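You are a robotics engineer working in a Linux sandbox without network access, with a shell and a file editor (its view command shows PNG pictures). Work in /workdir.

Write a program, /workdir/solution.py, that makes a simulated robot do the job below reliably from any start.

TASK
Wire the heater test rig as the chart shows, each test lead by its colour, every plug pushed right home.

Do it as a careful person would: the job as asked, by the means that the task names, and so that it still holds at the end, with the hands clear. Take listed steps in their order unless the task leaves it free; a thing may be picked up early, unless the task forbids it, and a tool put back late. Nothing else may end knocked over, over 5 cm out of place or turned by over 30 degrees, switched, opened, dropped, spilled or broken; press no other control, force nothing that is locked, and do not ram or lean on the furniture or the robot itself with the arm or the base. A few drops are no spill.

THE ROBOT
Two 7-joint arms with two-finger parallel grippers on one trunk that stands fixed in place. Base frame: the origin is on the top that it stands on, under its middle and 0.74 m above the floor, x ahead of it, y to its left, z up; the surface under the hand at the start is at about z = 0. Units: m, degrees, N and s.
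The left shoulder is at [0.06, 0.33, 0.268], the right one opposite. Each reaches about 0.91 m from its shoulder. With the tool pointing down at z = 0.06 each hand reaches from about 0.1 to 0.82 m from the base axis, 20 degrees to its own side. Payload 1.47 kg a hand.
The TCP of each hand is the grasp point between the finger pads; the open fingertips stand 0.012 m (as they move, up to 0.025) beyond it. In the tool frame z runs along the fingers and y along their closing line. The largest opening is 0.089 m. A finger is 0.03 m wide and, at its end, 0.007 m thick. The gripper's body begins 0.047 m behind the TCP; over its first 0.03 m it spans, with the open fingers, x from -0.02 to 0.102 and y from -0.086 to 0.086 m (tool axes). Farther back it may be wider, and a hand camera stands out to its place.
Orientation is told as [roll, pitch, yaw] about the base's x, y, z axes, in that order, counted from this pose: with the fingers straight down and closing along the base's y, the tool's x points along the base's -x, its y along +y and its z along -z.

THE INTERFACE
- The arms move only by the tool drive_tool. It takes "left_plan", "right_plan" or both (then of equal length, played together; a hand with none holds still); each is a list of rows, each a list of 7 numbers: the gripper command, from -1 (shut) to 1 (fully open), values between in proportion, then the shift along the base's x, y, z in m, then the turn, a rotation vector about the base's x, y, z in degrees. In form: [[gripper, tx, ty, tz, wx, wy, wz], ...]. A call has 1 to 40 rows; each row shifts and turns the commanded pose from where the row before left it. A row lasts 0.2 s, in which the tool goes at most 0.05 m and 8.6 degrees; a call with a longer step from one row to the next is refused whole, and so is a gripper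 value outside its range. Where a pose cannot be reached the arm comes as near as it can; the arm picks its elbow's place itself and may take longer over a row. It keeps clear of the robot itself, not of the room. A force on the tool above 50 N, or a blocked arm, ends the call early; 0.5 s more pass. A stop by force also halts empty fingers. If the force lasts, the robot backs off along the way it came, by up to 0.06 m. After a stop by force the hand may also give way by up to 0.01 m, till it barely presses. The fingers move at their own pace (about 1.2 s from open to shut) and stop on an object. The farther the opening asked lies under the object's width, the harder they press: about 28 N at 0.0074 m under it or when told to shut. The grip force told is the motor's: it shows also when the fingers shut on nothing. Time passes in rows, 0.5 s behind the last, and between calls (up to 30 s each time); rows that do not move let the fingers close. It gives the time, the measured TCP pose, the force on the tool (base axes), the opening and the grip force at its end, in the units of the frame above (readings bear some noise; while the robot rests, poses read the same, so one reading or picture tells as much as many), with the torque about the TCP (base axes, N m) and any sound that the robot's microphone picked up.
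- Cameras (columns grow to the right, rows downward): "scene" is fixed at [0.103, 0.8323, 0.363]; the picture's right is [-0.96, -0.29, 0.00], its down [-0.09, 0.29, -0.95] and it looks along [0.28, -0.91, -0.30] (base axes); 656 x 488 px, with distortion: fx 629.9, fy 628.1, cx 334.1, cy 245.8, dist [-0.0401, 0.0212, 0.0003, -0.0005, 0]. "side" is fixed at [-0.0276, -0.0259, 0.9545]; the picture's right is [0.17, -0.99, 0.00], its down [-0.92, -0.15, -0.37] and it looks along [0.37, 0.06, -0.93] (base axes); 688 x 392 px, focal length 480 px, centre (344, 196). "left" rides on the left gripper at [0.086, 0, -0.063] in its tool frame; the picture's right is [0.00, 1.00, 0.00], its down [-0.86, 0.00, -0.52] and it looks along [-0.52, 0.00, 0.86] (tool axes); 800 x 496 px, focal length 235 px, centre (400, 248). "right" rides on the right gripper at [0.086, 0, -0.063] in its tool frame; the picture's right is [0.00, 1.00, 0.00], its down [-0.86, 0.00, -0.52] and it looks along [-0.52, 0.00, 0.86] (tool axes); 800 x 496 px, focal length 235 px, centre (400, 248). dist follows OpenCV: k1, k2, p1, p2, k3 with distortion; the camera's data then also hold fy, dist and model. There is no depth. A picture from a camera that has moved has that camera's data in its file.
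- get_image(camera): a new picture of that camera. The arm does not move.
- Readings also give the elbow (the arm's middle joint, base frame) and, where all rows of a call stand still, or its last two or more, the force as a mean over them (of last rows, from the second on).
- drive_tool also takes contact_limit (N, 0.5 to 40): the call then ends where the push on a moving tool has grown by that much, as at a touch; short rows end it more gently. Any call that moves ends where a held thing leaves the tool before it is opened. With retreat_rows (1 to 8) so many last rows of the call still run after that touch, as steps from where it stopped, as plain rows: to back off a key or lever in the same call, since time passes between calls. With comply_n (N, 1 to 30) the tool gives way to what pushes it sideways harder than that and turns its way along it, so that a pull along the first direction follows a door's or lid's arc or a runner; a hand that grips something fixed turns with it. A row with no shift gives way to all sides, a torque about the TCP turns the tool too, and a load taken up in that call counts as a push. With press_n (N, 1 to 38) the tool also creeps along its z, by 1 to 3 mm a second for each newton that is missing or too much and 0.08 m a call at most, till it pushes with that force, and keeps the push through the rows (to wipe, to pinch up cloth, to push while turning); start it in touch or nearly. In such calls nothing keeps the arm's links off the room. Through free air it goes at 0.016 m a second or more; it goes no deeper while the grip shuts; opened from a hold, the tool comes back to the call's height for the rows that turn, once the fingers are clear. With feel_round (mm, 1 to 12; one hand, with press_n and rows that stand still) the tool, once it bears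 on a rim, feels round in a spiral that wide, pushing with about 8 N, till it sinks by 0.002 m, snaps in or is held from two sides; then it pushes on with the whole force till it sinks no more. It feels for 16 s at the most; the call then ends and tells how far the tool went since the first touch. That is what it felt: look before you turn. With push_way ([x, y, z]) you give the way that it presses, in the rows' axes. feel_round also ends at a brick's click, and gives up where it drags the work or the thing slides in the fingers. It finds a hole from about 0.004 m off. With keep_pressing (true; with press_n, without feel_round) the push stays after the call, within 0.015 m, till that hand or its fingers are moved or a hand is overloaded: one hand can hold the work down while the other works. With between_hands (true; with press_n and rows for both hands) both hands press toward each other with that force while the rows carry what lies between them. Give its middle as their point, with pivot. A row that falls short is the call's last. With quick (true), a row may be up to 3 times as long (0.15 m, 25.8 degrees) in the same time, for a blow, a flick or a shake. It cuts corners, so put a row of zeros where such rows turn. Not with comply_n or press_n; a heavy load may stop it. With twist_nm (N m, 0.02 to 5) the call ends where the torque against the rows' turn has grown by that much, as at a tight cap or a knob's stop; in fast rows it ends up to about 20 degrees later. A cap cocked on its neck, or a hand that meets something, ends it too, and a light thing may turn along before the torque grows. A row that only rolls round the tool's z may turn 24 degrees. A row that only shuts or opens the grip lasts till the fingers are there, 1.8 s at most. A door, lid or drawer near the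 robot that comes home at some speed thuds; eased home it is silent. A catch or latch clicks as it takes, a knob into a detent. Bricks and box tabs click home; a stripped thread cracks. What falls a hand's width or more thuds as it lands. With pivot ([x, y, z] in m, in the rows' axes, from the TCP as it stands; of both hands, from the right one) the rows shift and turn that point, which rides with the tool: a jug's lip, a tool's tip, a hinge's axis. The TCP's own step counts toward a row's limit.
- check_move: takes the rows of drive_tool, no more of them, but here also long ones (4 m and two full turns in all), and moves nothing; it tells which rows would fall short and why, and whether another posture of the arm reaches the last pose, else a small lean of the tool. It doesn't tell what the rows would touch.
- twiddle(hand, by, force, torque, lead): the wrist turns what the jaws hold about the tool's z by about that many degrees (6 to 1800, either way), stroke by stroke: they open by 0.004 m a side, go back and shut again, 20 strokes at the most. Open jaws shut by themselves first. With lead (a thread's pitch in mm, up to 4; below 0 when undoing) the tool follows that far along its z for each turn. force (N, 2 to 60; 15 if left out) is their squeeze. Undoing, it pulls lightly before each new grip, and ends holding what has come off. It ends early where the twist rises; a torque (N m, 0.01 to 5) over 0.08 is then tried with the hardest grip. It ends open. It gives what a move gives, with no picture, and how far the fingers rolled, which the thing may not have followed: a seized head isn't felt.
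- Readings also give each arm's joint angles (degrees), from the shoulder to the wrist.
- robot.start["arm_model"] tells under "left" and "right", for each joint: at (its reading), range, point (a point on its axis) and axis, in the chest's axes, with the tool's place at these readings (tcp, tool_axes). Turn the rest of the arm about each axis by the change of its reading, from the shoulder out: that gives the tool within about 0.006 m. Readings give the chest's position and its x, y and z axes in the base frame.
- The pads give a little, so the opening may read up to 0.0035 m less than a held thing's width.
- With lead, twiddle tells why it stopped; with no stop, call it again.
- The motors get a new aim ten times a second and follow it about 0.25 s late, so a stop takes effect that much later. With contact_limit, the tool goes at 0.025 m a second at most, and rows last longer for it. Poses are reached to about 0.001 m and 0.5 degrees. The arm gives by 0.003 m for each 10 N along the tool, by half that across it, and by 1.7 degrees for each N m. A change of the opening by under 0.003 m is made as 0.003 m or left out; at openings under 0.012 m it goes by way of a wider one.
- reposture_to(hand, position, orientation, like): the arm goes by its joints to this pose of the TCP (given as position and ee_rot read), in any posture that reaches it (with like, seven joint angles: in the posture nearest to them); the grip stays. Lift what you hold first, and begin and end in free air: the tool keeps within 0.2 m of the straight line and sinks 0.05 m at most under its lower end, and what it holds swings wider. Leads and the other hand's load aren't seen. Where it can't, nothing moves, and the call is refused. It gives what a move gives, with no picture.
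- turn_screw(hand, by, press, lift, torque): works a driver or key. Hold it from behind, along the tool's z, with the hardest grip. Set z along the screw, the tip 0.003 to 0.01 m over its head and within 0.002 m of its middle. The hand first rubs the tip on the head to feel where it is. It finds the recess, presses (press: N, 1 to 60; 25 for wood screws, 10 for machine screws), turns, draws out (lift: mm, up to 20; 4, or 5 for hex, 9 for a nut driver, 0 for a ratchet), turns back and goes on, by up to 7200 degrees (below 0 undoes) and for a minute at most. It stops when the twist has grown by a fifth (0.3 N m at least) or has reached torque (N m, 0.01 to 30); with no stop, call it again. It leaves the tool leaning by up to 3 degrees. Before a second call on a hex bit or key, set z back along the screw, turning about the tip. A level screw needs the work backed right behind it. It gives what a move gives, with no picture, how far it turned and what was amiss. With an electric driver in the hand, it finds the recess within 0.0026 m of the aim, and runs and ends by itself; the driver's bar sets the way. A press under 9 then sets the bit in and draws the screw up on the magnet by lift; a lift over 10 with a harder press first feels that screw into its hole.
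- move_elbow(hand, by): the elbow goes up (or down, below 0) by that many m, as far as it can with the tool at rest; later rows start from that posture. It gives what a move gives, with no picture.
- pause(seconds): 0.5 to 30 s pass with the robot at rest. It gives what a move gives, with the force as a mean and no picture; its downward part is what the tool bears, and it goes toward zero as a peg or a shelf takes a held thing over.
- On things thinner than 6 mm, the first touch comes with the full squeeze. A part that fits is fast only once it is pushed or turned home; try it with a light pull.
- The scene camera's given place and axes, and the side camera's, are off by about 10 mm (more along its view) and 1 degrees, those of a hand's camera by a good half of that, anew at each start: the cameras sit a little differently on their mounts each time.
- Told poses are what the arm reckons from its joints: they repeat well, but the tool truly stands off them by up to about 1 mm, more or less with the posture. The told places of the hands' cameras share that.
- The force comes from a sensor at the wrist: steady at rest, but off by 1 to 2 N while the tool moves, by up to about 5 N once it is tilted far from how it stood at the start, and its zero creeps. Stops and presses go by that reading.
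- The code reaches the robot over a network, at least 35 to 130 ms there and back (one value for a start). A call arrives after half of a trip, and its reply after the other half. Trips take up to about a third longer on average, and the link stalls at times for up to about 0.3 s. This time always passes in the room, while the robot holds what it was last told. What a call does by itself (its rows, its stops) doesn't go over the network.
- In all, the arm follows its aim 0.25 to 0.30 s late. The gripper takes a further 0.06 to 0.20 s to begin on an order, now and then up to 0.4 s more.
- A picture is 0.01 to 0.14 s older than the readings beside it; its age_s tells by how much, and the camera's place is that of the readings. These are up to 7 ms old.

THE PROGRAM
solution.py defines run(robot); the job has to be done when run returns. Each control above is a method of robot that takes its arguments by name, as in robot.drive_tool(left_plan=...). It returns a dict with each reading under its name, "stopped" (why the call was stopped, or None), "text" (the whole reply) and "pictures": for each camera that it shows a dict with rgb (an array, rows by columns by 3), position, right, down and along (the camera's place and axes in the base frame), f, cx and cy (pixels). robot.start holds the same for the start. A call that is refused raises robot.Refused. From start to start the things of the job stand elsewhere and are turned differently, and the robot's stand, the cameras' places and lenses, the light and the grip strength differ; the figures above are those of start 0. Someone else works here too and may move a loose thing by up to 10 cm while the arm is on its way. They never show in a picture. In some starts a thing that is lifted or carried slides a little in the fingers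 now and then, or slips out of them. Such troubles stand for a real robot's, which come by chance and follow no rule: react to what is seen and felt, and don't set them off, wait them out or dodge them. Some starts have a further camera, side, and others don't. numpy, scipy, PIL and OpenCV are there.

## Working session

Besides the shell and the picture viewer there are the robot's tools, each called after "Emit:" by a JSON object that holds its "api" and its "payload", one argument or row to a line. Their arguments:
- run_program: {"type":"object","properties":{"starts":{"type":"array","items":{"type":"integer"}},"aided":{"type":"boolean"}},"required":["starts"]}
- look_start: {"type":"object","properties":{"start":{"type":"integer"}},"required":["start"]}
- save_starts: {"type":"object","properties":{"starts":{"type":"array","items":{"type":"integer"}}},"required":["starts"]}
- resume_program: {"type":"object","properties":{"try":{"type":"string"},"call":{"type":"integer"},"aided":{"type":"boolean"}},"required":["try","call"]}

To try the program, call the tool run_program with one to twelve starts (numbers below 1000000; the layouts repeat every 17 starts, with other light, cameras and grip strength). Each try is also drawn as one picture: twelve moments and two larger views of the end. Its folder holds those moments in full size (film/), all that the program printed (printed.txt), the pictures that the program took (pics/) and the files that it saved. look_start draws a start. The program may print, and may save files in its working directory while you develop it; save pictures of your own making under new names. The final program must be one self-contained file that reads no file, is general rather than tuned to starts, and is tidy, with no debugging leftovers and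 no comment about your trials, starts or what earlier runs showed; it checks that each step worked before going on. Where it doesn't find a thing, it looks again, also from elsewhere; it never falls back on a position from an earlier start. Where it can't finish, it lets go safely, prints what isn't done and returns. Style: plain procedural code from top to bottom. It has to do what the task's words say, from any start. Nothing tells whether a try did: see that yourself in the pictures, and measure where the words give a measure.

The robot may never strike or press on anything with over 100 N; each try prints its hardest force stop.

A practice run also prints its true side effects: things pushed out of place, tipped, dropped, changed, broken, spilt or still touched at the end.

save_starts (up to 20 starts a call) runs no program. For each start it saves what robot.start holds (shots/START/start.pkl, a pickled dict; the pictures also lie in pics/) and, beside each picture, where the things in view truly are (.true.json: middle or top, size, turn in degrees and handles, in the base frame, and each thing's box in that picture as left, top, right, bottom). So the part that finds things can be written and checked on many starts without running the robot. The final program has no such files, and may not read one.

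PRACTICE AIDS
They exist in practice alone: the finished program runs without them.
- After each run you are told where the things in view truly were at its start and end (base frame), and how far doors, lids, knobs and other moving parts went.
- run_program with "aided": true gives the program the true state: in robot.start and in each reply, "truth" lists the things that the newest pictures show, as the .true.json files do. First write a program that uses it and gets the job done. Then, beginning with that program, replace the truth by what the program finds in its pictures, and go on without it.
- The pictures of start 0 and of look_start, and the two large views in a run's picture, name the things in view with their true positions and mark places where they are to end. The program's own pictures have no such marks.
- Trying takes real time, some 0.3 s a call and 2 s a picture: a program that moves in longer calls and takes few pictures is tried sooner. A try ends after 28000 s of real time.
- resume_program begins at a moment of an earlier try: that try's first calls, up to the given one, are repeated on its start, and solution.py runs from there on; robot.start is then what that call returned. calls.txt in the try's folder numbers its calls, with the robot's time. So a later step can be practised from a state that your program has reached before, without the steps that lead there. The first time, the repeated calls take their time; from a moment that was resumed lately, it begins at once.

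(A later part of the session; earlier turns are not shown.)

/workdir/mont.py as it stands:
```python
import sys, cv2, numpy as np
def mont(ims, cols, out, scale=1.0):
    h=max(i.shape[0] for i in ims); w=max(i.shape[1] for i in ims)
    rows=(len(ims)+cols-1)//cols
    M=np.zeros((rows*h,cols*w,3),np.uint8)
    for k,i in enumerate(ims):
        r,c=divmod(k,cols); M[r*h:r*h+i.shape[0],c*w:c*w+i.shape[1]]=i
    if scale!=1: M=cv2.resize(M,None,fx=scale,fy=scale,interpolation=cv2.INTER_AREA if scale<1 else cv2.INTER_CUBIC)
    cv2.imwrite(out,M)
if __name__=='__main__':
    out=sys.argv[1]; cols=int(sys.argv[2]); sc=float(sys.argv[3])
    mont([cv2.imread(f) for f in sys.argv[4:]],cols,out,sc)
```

View /workdir/v/a.png

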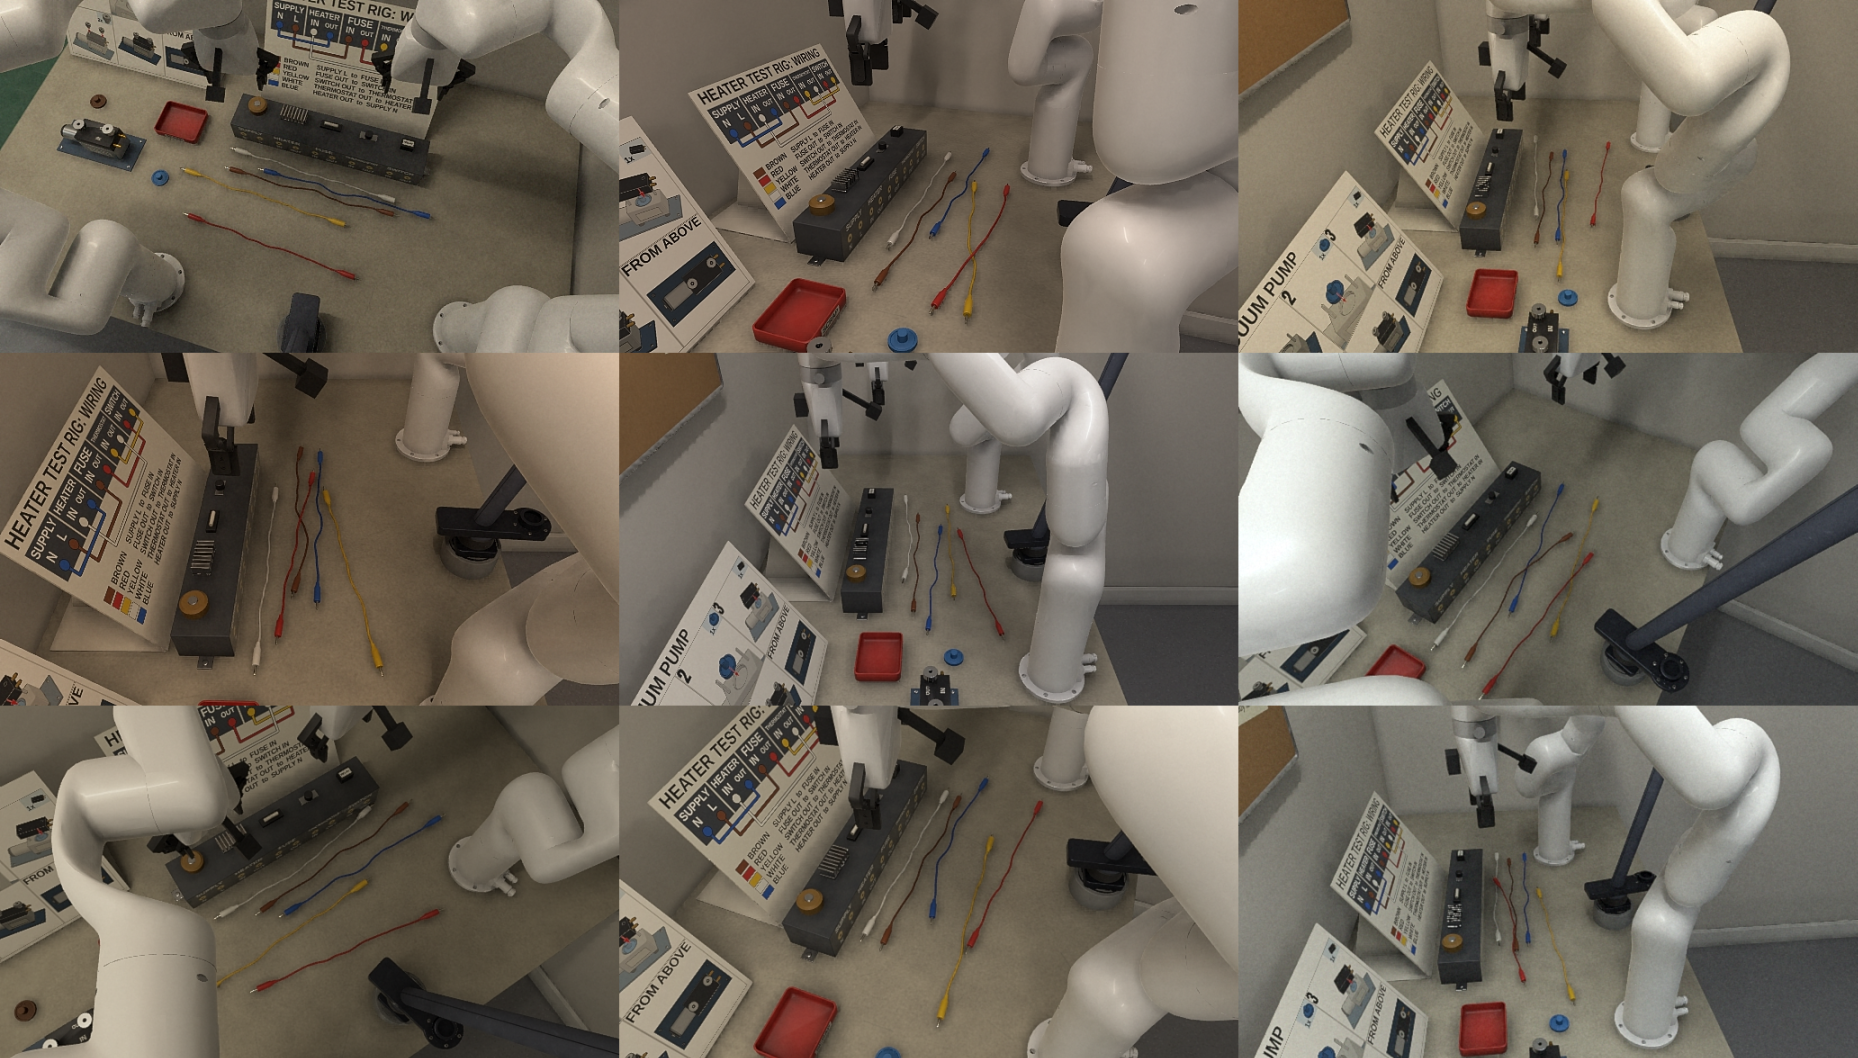

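View /workdir/v/b.png

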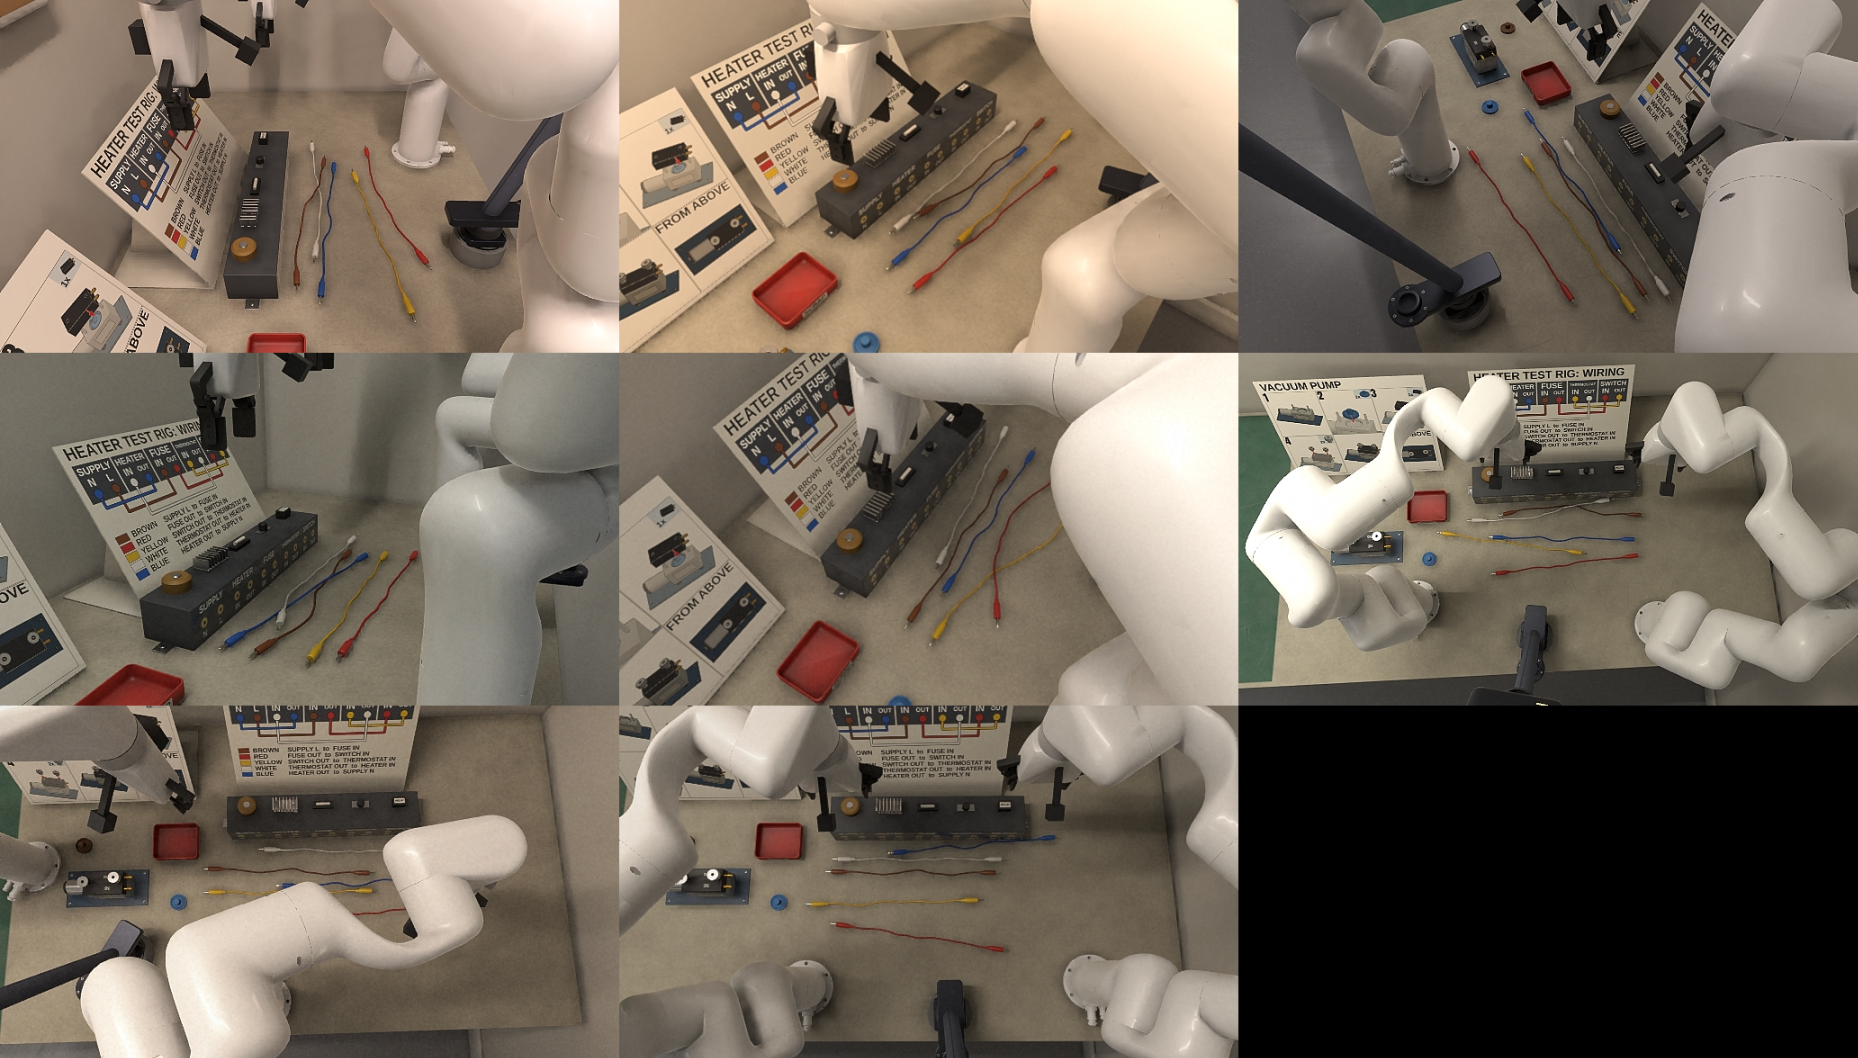

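View /workdir/v/c.png

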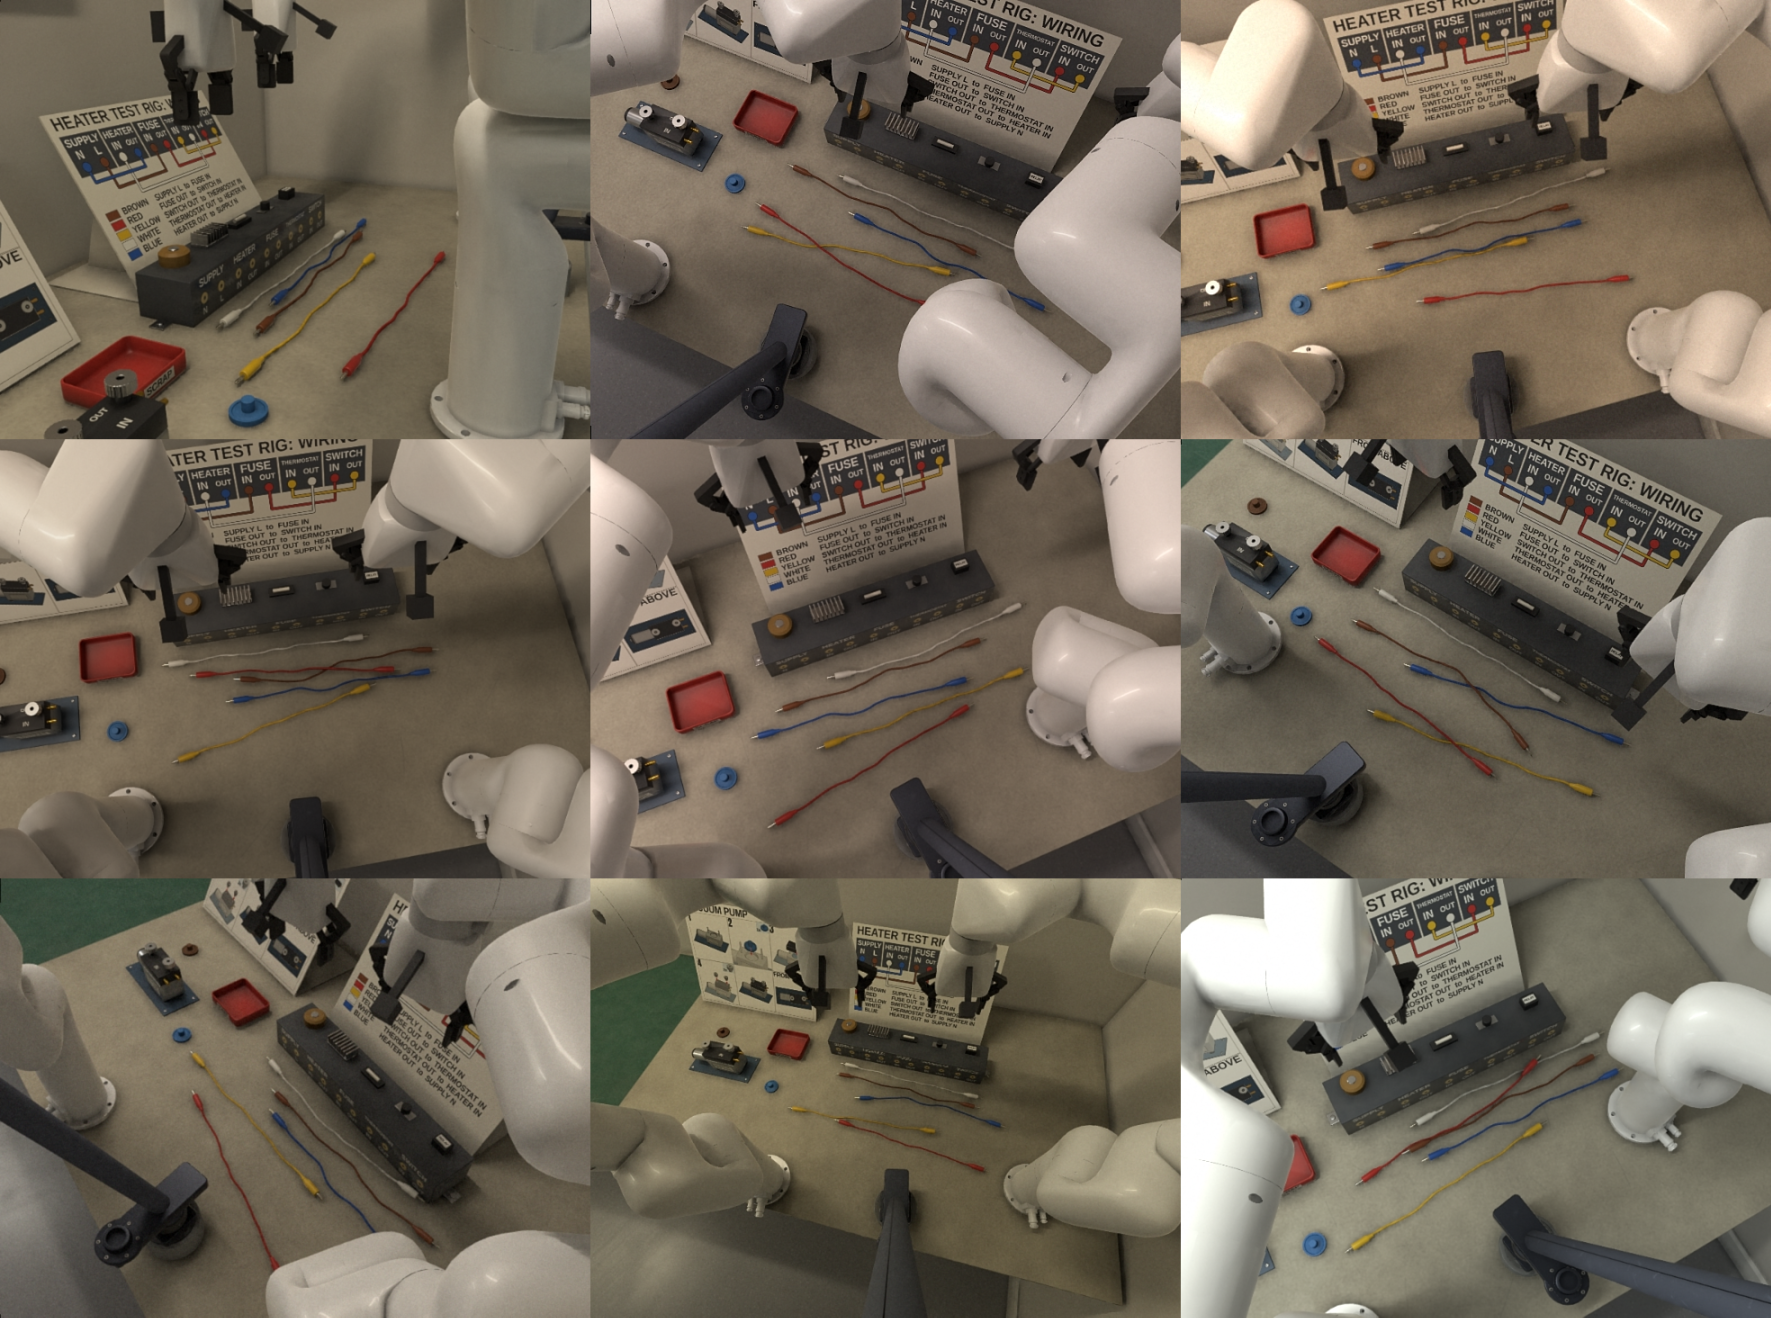

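```bash
cd /workdir; python3 - <<'E'
import cv2, json, numpy as np
a=cv2.imread('shots/12/pics/000_side.png')[60:370,40:480]
cv2.imwrite('v/a.png',cv2.resize(a,None,fx=3.5,fy=3.5,interpolation=cv2.INTER_CUBIC))
import pickle
for s in range(17):
    T={}
    for c in ['scene','side','left','right']:
        for t in json.load(open(f'shots/{s}/pics/000_{c}.true.json'))['things']:
            T[(t['name'],tuple(t['centre']))]=t
    d=pickle.load(open(f'shots/{s}/start.pkl','rb'))
    print(s, d['left_position'],d['right_position'],d['left_ee_rot'],d['right_ee_rot'],d['chest position'], d['arm_model']['left']['point'][0],d['arm_model']['right']['point'][0])
    print('   ',[(k[0][:3],k[1][:2]) for k in sorted(T) if 'plug' in k[0]])
    print('   ',[(k[0],k[1],T[k].get('yaw')) for k in sorted(T) if 'plug' not in k[0] and 'lead' not in k[0]])
E
```

```text
0 [0.4222, 0.1896, 0.2789] [0.4416, -0.1382, 0.2945] [-0.1, 0.0, 0.0] [0.1, 0.0, -0.1] [0.0, -0.0002, 0.268] [0.06, 0.33, 0.0] [0.06, -0.33, 0.0]
    [('blu', (0.302, -0.236)), ('blu', (0.353, 0.139)), ('bro', (0.295, -0.154)), ('bro', (0.344, 0.221)), ('red', (0.139, -0.082)), ('red', (0.215, 0.289)), ('whi', (0.329, -0.154)), ('whi', (0.395, 0.219)), ('yel', (0.253, -0.046)), ('yel', (0.323, 0.325))]
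    [('wiring chart', (0.608, -0.022, 0.133), -96.0)]
1 [0.3874, -0.0576, 0.2992] [0.4314, -0.4591, 0.3278] [0.0, 0.0, 0.0] [0.1, 0.0, 0.0] [-0.0001, -0.0, 0.2682] [0.06, 0.33, 0.0] [0.06, -0.33, 0.0]
    [('blu', (0.208, -0.42)), ('blu', (0.281, -0.049)), ('bro', (0.275, -0.272)), ('bro', (0.344, 0.099)), ('red', (0.152, -0.23)), ('red', (0.247, 0.134)), ('whi', (0.3, -0.379)), ('whi', (0.351, -0.005)), ('yel', (0.201, 0.143)), ('yel', (0.223, -0.234))]
    [('wiring chart', (0.594, -0.192, 0.133), -98.0)]
2 [0.3536, 0.1682, 0.3329] [0.3673, -0.1362, 0.3759] [0.0, 0.0, 0.0] [0.0, -0.1, 0.0] [-0.0002, -0.0, 0.268] [0.06, 0.33, 0.0] [0.06, -0.33, 0.0]
    [('blu', (0.256, 0.169)), ('blu', (0.308, -0.206)), ('bro', (0.302, 0.19)), ('bro', (0.344, -0.186)), ('red', (0.184, 0.098)), ('red', (0.186, -0.28)), ('whi', (0.325, 0.095)), ('whi', (0.412, -0.273)), ('yel', (0.231, 0.282)), ('yel', (0.282, -0.093))]
    [('scrap tray', (0.349, 0.372, 0.013), -82.0)]
3 [0.3684, 0.1319, 0.3597] [0.3645, -0.1416, 0.3734] [0.0, 0.1, 0.0] [0.0, 0.0, 0.2] [0.0, -0.0, 0.268] [0.06, 0.33, 0.0] [0.06, -0.33, 0.0]
    [('blu', (0.272, 0.11)), ('blu', (0.293, -0.267)), ('bro', (0.312, 0.093)), ('bro', (0.339, -0.28)), ('red', (0.306, -0.196)), ('red', (0.331, 0.181)), ('whi', (0.359, 0.236)), ('whi', (0.379, -0.142)), ('yel', (0.168, 0.223)), ('yel', (0.272, -0.141))]
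    [('wiring chart', (0.614, 0.029, 0.133), -86.0)]
4 [0.4637, 0.0037, 0.3517] [0.3525, -0.4005, 0.3289] [0.0, -0.1, 0.2] [0.0, 0.0, 0.1] [0.0, 0.0001, 0.268] [0.06, 0.33, 0.0] [0.06, -0.33, 0.0]
    [('blu', (0.203, -0.198)), ('blu', (0.282, 0.171)), ('bro', (0.259, -0.265)), ('bro', (0.309, 0.11)), ('red', (0.13, 0.204)), ('red', (0.152, -0.173)), ('whi', (0.286, -0.379)), ('whi', (0.32, -0.004)), ('yel', (0.166, -0.304)), ('yel', (0.21, 0.072))]
    [('wiring chart', (0.56, -0.157, 0.133), -97.0)]
5 [0.3675, 0.1357, 0.3793] [0.384, -0.2572, 0.3389] [0.0, 0.0, 0.0] [0.0, 0.1, 0.0] [-0.0, -0.0002, 0.2678] [0.06, 0.33, 0.0] [0.06, -0.33, 0.0]
    [('blu', (0.253, 0.074)), ('blu', (0.417, -0.267)), ('bro', (0.237, 0.211)), ('bro', (0.293, -0.157)), ('red', (0.161, 0.229)), ('red', (0.215, -0.146)), ('whi', (0.31, 0.232)), ('whi', (0.396, -0.136)), ('yel', (0.148, 0.052)), ('yel', (0.312, -0.288))]
    [('wiring chart', (0.602, 0.041, 0.133), -76.0)]
6 [0.3867, 0.0592, 0.3243] [0.3493, -0.1774, 0.3473] [0.1, 0.1, 0.0] [0.0, 0.0, 0.0] [-0.0, -0.0001, 0.268] [0.06, 0.33, 0.0] [0.06, -0.33, 0.0]
    [('blu', (0.189, -0.347)), ('blu', (0.276, 0.021)), ('bro', (0.26, -0.322)), ('bro', (0.317, 0.051)), ('red', (0.059, -0.18)), ('red', (0.207, 0.168)), ('whi', (0.313, -0.257)), ('whi', (0.369, 0.115)), ('yel', (0.207, -0.125)), ('yel', (0.279, 0.246))]
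    [('wiring chart', (0.571, -0.117, 0.133), -104.0)]
7 [0.3677, 0.1348, 0.3208] [0.3752, -0.1121, 0.2998] [0.0, 0.0, 0.0] [0.0, 0.0, 0.0] [0.0001, -0.0001, 0.268] [0.06, 0.33, 0.0] [0.06, -0.33, 0.0]
    [('blu', (0.233, -0.268)), ('blu', (0.3, 0.1)), ('bro', (0.287, -0.201)), ('bro', (0.375, 0.167)), ('red', (0.109, -0.209)), ('red', (0.223, 0.151)), ('whi', (0.317, -0.213)), ('whi', (0.411, 0.153)), ('yel', (0.207, -0.088)), ('yel', (0.259, 0.286))]
    [('wiring chart', (0.611, -0.054, 0.133), -102.0)]
8 [0.3169, 0.0465, 0.3734] [0.1961, -0.5905, 0.3427] [0.1, 0.1, 0.0] [0.0, 0.0, -0.1] [-0.0002, 0.0001, 0.2678] [0.06, 0.33, 0.0] [0.06, -0.33, 0.0]
    [('blu', (0.151, -0.341)), ('blu', (0.23, 0.029)), ('bro', (0.202, -0.325)), ('bro', (0.263, 0.048)), ('red', (0.259, -0.227)), ('red', (0.271, 0.147)), ('whi', (0.232, -0.365)), ('whi', (0.298, 0.007)), ('yel', (0.156, -0.15)), ('yel', (0.183, 0.227))]
    [('wiring chart', (0.523, -0.131, 0.133), -100.0)]
9 [0.5011, 0.0291, 0.3308] [0.4493, -0.4339, 0.2784] [0.1, -0.3, 0.3] [0.0, 0.0, 0.0] [-0.0001, -0.0, 0.268] [0.06, 0.33, 0.0] [0.06, -0.33, 0.0]
    [('blu', (0.276, -0.267)), ('blu', (0.305, 0.11)), ('bro', (0.302, -0.286)), ('bro', (0.35, 0.086)), ('red', (0.109, 0.031)), ('red', (0.188, -0.335)), ('whi', (0.317, 0.02)), ('whi', (0.334, -0.357)), ('yel', (0.153, 0.142)), ('yel', (0.226, -0.229))]
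    [('wiring chart', (0.596, -0.102, 0.133), -89.0)]
10 [0.3869, 0.254, 0.2827] [0.4384, -0.149, 0.2813] [0.0, 0.0, 0.0] [0.0, 0.0, -0.1] [-0.0001, -0.0001, 0.2679] [0.06, 0.33, 0.0] [0.06, -0.33, 0.0]
    [('blu', (0.238, -0.117)), ('blu', (0.351, 0.244)), ('bro', (0.228, -0.229)), ('bro', (0.355, 0.125)), ('red', (0.164, -0.082)), ('red', (0.297, 0.271)), ('whi', (0.284, -0.191)), ('whi', (0.384, 0.174)), ('yel', (0.162, -0.211)), ('yel', (0.267, 0.152))]
    [('scrap tray', (0.472, 0.368, 0.013), -104.0)]
11 [0.3377, 0.1976, 0.3449] [0.3744, -0.1141, 0.3152] [0.1, 0.1, 0.0] [0.0, 0.0, 0.0] [-0.0002, 0.0001, 0.268] [0.06, 0.33, 0.0] [0.06, -0.33, 0.0]
    [('blu', (0.307, 0.345)), ('blu', (0.308, -0.033)), ('bro', (0.299, 0.245)), ('bro', (0.302, -0.134)), ('red', (0.147, 0.299)), ('red', (0.177, -0.078)), ('whi', (0.339, -0.153)), ('whi', (0.346, 0.225)), ('yel', (0.245, 0.226)), ('yel', (0.265, -0.151))]
    [('wiring chart', (0.589, 0.038, 0.133), -92.0)]
12 [0.37, 0.128, 0.3001] [0.3319, -0.2077, 0.3803] [0.0, 0.0, 0.0] [0.0, 0.0, 0.1] [-0.0001, 0.0, 0.2677] [0.06, 0.33, 0.0] [0.06, -0.33, 0.0]
    [('blu', (0.236, -0.196)), ('blu', (0.373, 0.157)), ('bro', (0.27, -0.205)), ('bro', (0.324, 0.165)), ('red', (0.135, -0.231)), ('red', (0.211, 0.14)), ('whi', (0.274, -0.285)), ('whi', (0.322, 0.086)), ('yel', (0.195, -0.213)), ('yel', (0.25, 0.161))]
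    [('scrap tray', (0.433, 0.323, 0.013), -99.0)]
13 [0.3708, 0.1256, 0.3236] [0.3551, -0.1652, 0.3807] [0.0, 0.0, 0.0] [0.0, 0.0, 0.0] [0.0002, 0.0, 0.2681] [0.06, 0.33, 0.0] [0.06, -0.33, 0.0]
    [('blu', (0.208, -0.252)), ('blu', (0.294, 0.116)), ('bro', (0.252, -0.181)), ('bro', (0.335, 0.188)), ('red', (0.138, -0.212)), ('red', (0.197, 0.14)), ('whi', (0.278, -0.311)), ('whi', (0.321, 0.064)), ('yel', (0.099, -0.118)), ('yel', (0.285, 0.206))]
    [('wiring chart', (0.573, -0.095, 0.133), -104.0)]
14 [0.3785, 0.0984, 0.3212] [0.3907, -0.2484, 0.3329] [0.0, 0.0, 0.0] [0.0, 0.0, -0.1] [-0.0002, 0.0001, 0.2681] [0.06, 0.33, 0.0] [0.06, -0.33, 0.0]
    [('blu', (0.264, 0.132)), ('blu', (0.291, -0.245)), ('bro', (0.336, 0.11)), ('bro', (0.365, -0.262)), ('red', (0.163, 0.112)), ('red', (0.244, -0.257)), ('whi', (0.308, 0.196)), ('whi', (0.4, -0.169)), ('yel', (0.241, -0.1)), ('yel', (0.263, 0.278))]
    [('wiring chart', (0.595, 0.005, 0.133), -82.0)]
15 [0.3192, -0.0275, 0.3731] [0.4157, -0.4881, 0.2855] [-0.1, 0.0, 0.0] [0.4, -0.2, 0.0] [-0.0001, 0.0, 0.268] [0.06, 0.33, 0.0] [0.06, -0.33, 0.0]
    [('blu', (0.325, -0.239)), ('blu', (0.528, -0.557)), ('bro', (0.271, -0.057)), ('bro', (0.448, -0.392)), ('red', (0.276, -0.309)), ('red', (0.482, -0.626)), ('whi', (0.383, -0.153)), ('whi', (0.561, -0.486)), ('yel', (0.223, -0.09)), ('yel', (0.412, -0.418))]
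    [('knurled nut', (0.14, 0.097, 0.091), -59.0)]
16 [0.4185, 0.1982, 0.3038] [0.4324, -0.1644, 0.2915] [0.0, 0.0, 0.1] [0.0, 0.0, 0.0] [-0.0001, 0.0001, 0.2681] [0.06, 0.33, 0.0] [0.06, -0.33, 0.0]
    [('blu', (0.379, 0.115)), ('blu', (0.409, -0.262)), ('bro', (0.324, -0.112)), ('bro', (0.333, 0.266)), ('red', (0.139, -0.121)), ('red', (0.203, 0.251)), ('whi', (0.357, -0.127)), ('whi', (0.365, 0.251)), ('yel', (0.255, 0.313)), ('yel', (0.257, -0.065))]
    [('wiring chart', (0.617, 0.064, 0.133), -90.0)]
```

View /workdir/v/a.png

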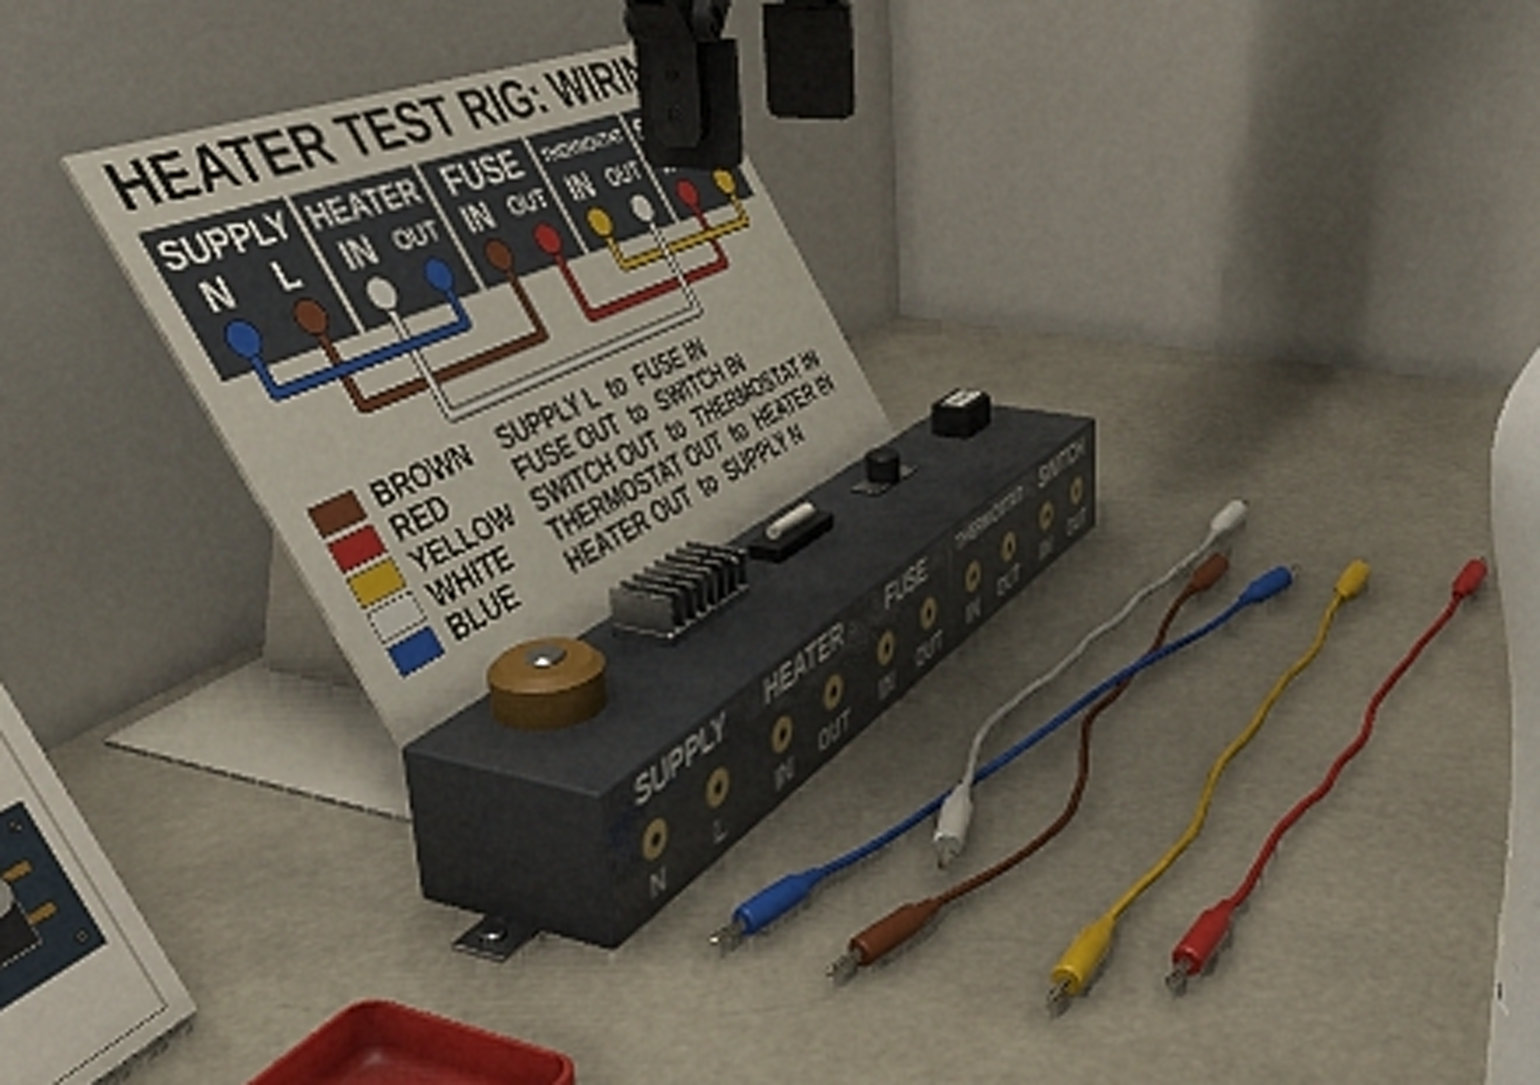

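```bash
cd /workdir; python3 mont.py v/a.png 3 0.8 shots/{1,5,8,15,12,9}/pics/000_left.png shots/{1,5,8,15,12,9}/pics/000_right.png
python3 - <<'E'
import pickle
for s in range(17):
    d=pickle.load(open(f'shots/{s}/start.pkl','rb'))
    print(s,d['left_joint angles'],d['right_joint angles'], d['pictures']['left']['f'],d['pictures']['right']['f'], d['pictures']['left']['rgb'].shape)
E
```

```text
0 [95.5, -39.8, -57.5, 124.1, -33.1, 81.6, -129.4] [73.3, -13.9, -42.0, 116.6, -9.6, 74.0, -145.1] 235.0 235.0 (496, 800, 3)
1 [46.7, 5.5, 3.3, 98.6, -0.3, 75.9, -129.9] [-55.9, -19.9, 30.7, 117.5, 10.2, 80.0, 151.4] 235.0 235.0 (496, 800, 3)
2 [50.3, -29.4, -16.3, 125.9, -8.0, 82.6, -143.0] [57.9, -23.2, -19.7, 113.8, -7.7, 88.1, -140.0] 235.0 235.0 (496, 800, 3)
3 [52.5, -22.3, -15.6, 116.4, -5.8, 85.3, -141.5] [59.4, -24.6, -21.0, 115.1, -8.6, 88.0, -139.7] 235.0 235.0 (496, 800, 3)
4 [24.6, 8.8, 16.1, 86.4, -2.4, 85.1, -139.1] [-51.8, -40.3, 26.3, 130.7, 16.7, 86.6, 147.8] 235.0 235.0 (496, 800, 3)
5 [44.3, -21.6, -9.3, 113.2, -3.4, 88.2, -144.3] [63.2, -37.6, -35.5, 124.4, -20.7, 87.9, -145.6] 235.0 235.0 (496, 800, 3)
6 [35.0, -10.6, 4.2, 112.4, 0.8, 78.3, -141.1] [61.1, -32.9, -23.9, 124.2, -12.7, 86.4, -138.6] 235.0 235.0 (496, 800, 3)
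7 [47.6, -23.0, -12.4, 123.6, -4.9, 78.9, -142.9] [53.0, -19.4, -15.7, 123.9, -5.4, 74.9, -140.4] 235.0 235.0 (496, 800, 3)
8 [42.6, -17.8, 4.2, 111.1, 1.3, 86.8, -133.4] [-67.8, -36.0, 3.7, 130.0, 2.2, 86.0, 115.1] 235.0 235.0 (496, 800, 3)
9 [14.8, 11.7, 22.5, 86.6, -4.8, 82.4, -142.2] [-64.6, -20.6, 43.3, 123.2, 14.6, 72.7, 152.4] 235.0 235.0 (496, 800, 3)
10 [33.4, -29.4, -16.6, 134.1, -8.3, 74.3, -158.8] [66.2, -14.3, -36.7, 120.0, -8.9, 71.8, -146.7] 235.0 235.0 (496, 800, 3)
11 [38.6, -33.6, -9.4, 127.6, -5.2, 85.8, -148.7] [54.2, -20.0, -16.6, 121.7, -5.7, 77.6, -140.2] 235.0 235.0 (496, 800, 3)
12 [43.3, -21.4, -8.6, 126.1, -3.3, 75.2, -143.9] [60.3, -37.9, -23.0, 121.7, -13.9, 93.8, -139.3] 235.0 235.0 (496, 800, 3)
13 [43.6, -21.1, -8.5, 122.0, -3.1, 78.9, -143.7] [61.0, -29.0, -22.7, 116.5, -10.8, 90.6, -139.2] 235.0 235.0 (496, 800, 3)
14 [50.9, -17.1, -12.8, 118.6, -3.8, 78.1, -140.6] [63.6, -35.5, -36.0, 124.3, -20.0, 86.0, -145.5] 235.0 235.0 (496, 800, 3)
15 [48.4, -6.6, 5.3, 100.4, 0.6, 86.1, -126.5] [-70.7, -23.2, 39.5, 124.6, 15.5, 74.3, 142.2] 235.0 235.0 (496, 800, 3)
16 [71.7, -26.9, -42.0, 122.8, -18.0, 78.5, -143.1] [66.2, -17.7, -37.0, 120.7, -11.0, 73.9, -146.4] 235.0 235.0 (496, 800, 3)
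```

View /workdir/v/a.png

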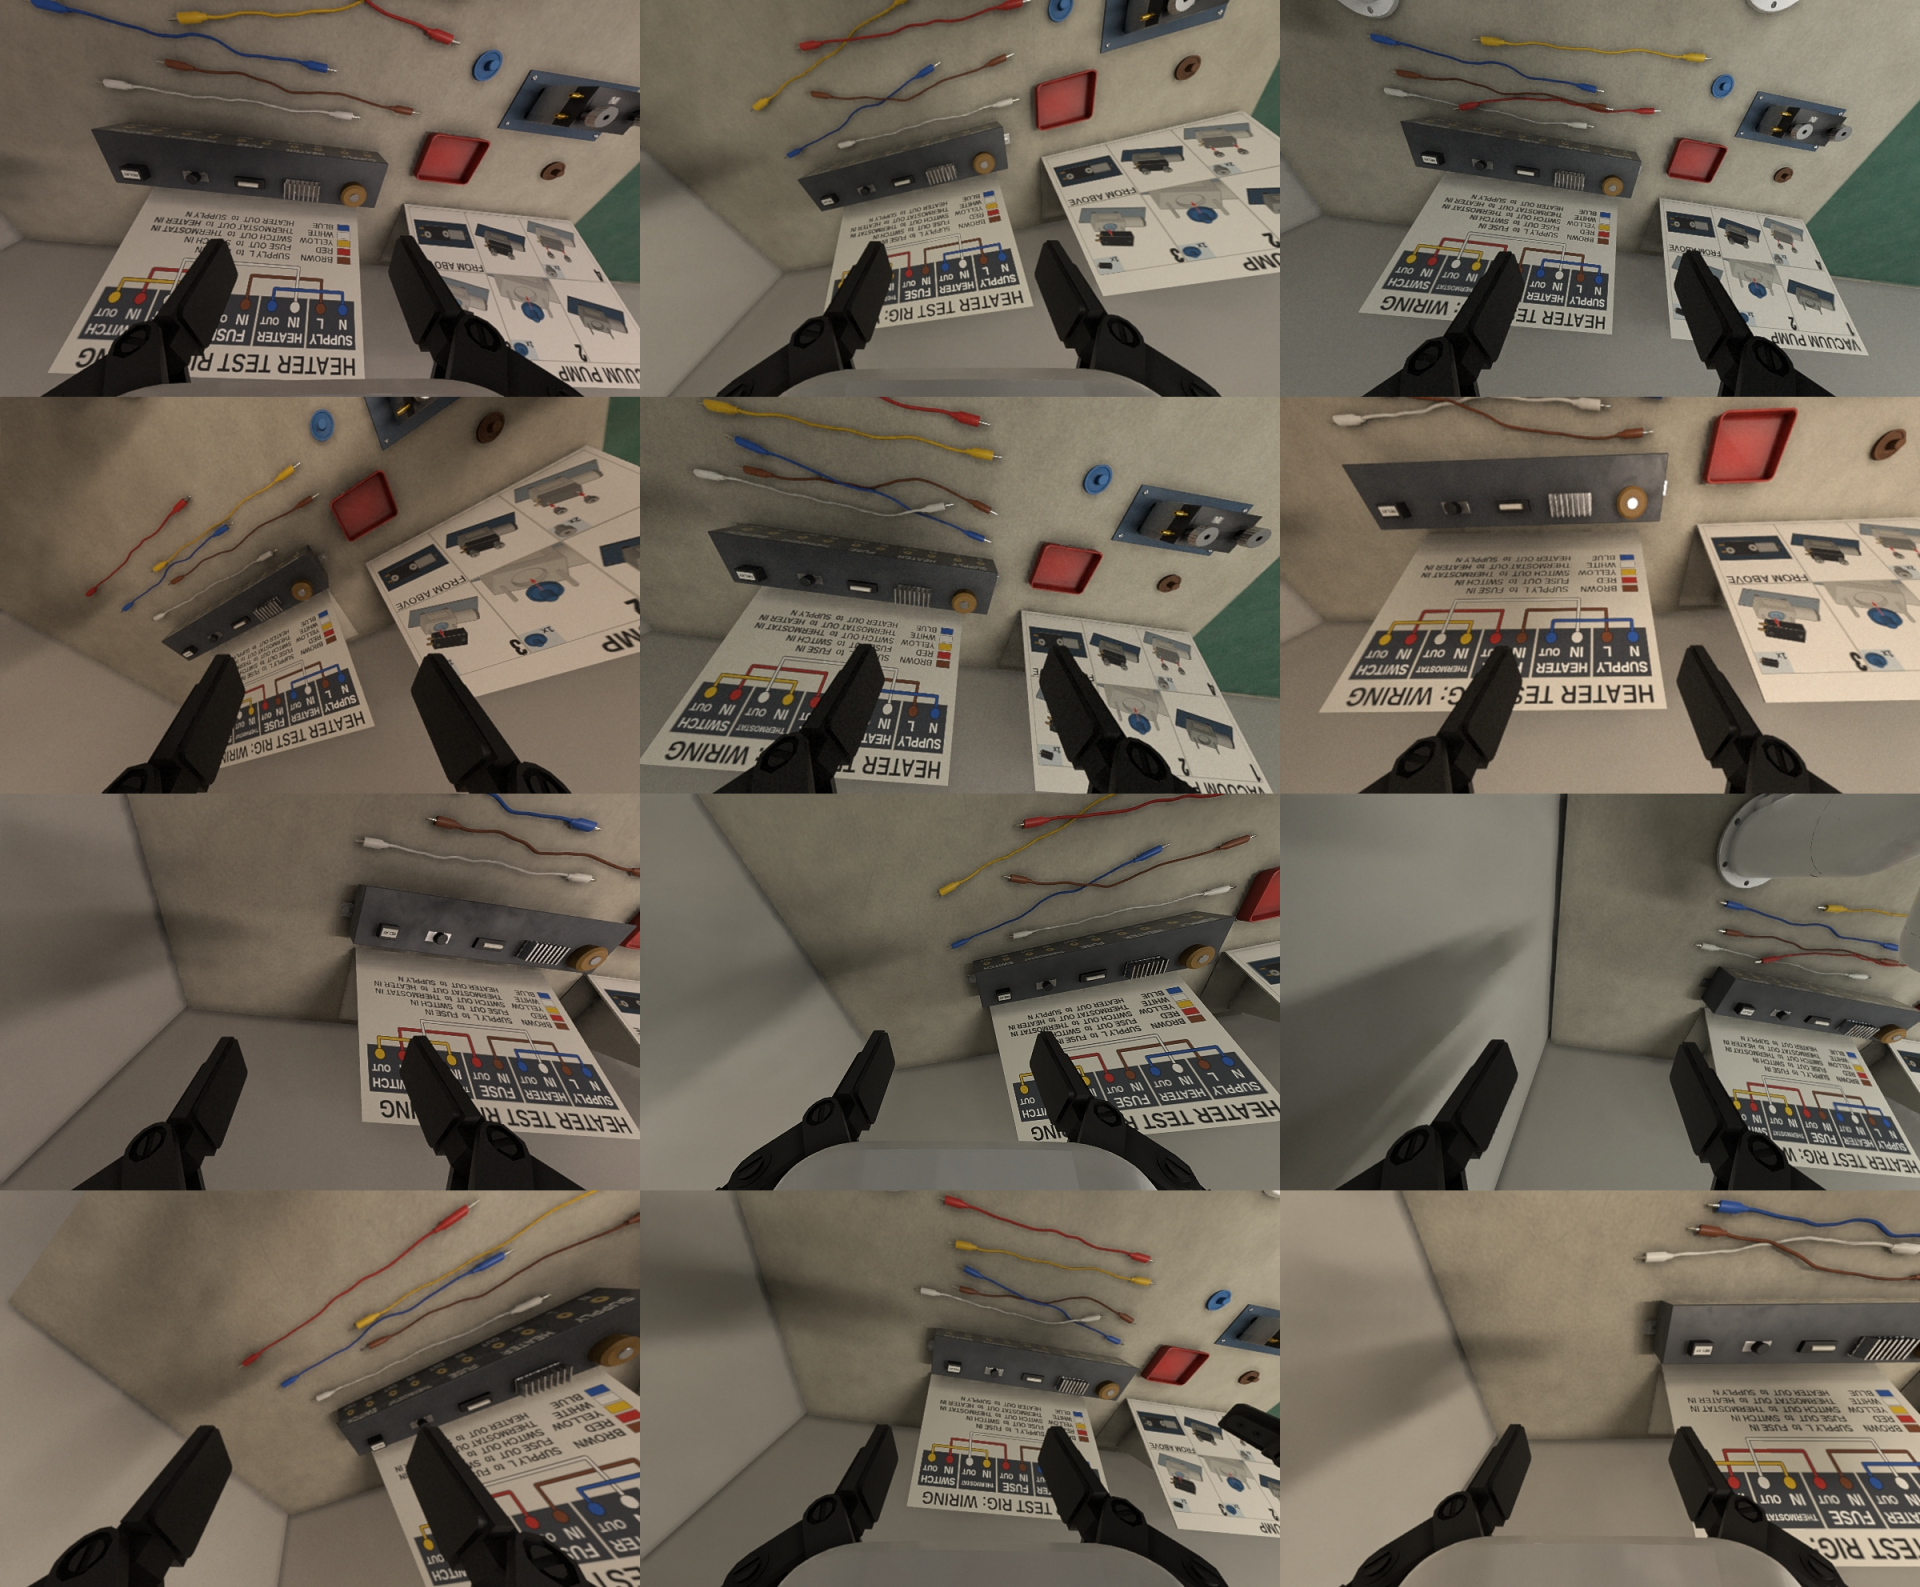

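Emit:
{"api": "look_start", "payload": {
  "start": 15
}}

```text
time_s: 0.0
left_position: [0.3192, -0.0275, 0.3731]
left_ee_rot: [-0.1, 0.0, 0.0]
left_wrist_force: [0.1, -0.1, 0.0]
left_moment: [0.01, 0.01, 0.0]
left_finger_gap: 0.0888
left_grasp_force: 0.1
left_joint angles: [48.4, -6.6, 5.3, 100.4, 0.6, 86.1, -126.5]
left_elbow: [0.068, 0.3127, 0.5653]
right_position: [0.4157, -0.4881, 0.2855]
right_ee_rot: [0.4, -0.2, 0.0]
right_wrist_force: [0.0, 0.1, 0.0]
right_moment: [-0.02, 0.0, 0.0]
right_finger_gap: 0.0888
right_grasp_force: 0.1
right_joint angles: [-70.7, -23.2, 39.5, 124.6, 15.5, 74.3, 142.2]
right_elbow: [0.0659, -0.245, 0.553]
chest position: [-0.0001, 0.0, 0.268]
chest axes: [[1.0, 0.0, 0.0], [0.0, 1.0, 0.0], [0.0, 0.0, 1.0]]
pictures: runs/002_start15/pics/000_scene.png, runs/002_start15/pics/000_right.png, runs/002_start15/pics/000_left.png, runs/002_start15/pics/000_side.png
```

```bash
cd /workdir; cat > devlib.py <<'E'
import numpy as np, cv2, pickle, time
from scipy.spatial.transform import Rotation as Rot
R0=np.diag([-1.,1,-1])
def ori(yaw=0,pitch=0,roll=0):
    return Rot.from_euler('xyz',[roll,pitch,yaw],degrees=True).as_matrix()@R0
S={}
def pose(r,h):
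    return np.array(r[h+'_position']), Rot.from_euler('xyz',r[h+'_ee_rot'],degrees=True).as_matrix()@R0
def rows_to(p,R,p1,R1,g,step=0.04,ang=8,nmin=1):
    d=np.array(p1)-p; w=Rot.from_matrix(R1@R.T).as_rotvec(degrees=True)
    n=int(max(nmin,np.ceil(np.linalg.norm(d)/step),np.ceil(np.linalg.norm(w)/ang)))
    return [[float(g),*map(float,d/n),*map(float,w/n)]]*n
def go(robot,h,p1,R1,g,step=0.04,ang=8,tag=None,**kw):
    p,R=pose(S['r'],h)
    t=time.time()
    r=robot.drive_tool(**{h+'_plan':rows_to(p,R,p1,R1,g,step,ang)},**kw)
    S['r']=r
    print(tag,'t',r['time_s'],'real %.1f'%(time.time()-t),r[h+'_position'],r[h+'_ee_rot'],'F',r[h+'_wrist_force'],'gap',r[h+'_finger_gap'],r[h+'_grasp_force'],r['stopped'],list(r['pictures']),r[h+'_joint angles'])
    return r
def snap(robot,h,name):
    t=time.time()
    r=robot.get_image(camera=h)
    print('snap',name,'real %.1f'%(time.time()-t),list(r.keys()))
    pickle.dump({'r':S['r'],'pic':r['pictures'][h]},open(name+'.pkl','wb'))
    return r
E
cat devlib.py > solution.py; cat >> solution.py <<'E'
def run(robot):
    S['r']=robot.start
    print([m for m in dir(robot) if not m.startswith('_')])
    r=go(robot,'left',[0.30,0.12,0.12],ori(-6,-20),1,tag='a'); print(r['text']); print(r.keys())
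    r=snap(robot,'left','a'); print(r['text'])
    go(robot,'left',[0.36,0.08,0.06],ori(-6,0),1,tag='b'); snap(robot,'left','b')
    go(robot,'left',[0.36,-0.02,0.06],ori(-6,-25),1,tag='c'); snap(robot,'left','c')
    go(robot,'left',[0.30,0.0,0.15],ori(-6,0),1,tag='d'); snap(robot,'left','d')
    go(robot,'left',[0.215,0.289,0.07],ori(78,0),0,tag='e'); snap(robot,'left','e')
    go(robot,'left',[0.215,0.289,0.04],ori(78,0),-0.4,tag='f'); snap(robot,'left','f')
    go(robot,'left',[0.215,0.20,0.1],ori(78,0),-1,tag='g'); 
    r=robot.drive_tool(left_plan=[[-1,0,0,0,0,0,0]]);S['r']=r;print(r['text'])
    snap(robot,'left','g')
    r=go(robot,'left',[0.215,0.20,0.04],ori(78,0),-1,tag='h'); 
    r=go(robot,'left',[0.26,0.25,0.04],ori(78,0),-1,tag='h'); 
    r=go(robot,'left',[0.26,0.25,-0.0],ori(78,0),-1,step=0.002,tag='i',contact_limit=3); print(r['text'])
    r=go(robot,'left',[0.26,0.25,0.1],ori(78,0),-1,tag='j'); 
    r=robot.check_move(left_plan=[[1,0,-0.5,0,0,0,-170]]); print(r)
E
```

```text
(no output)
```

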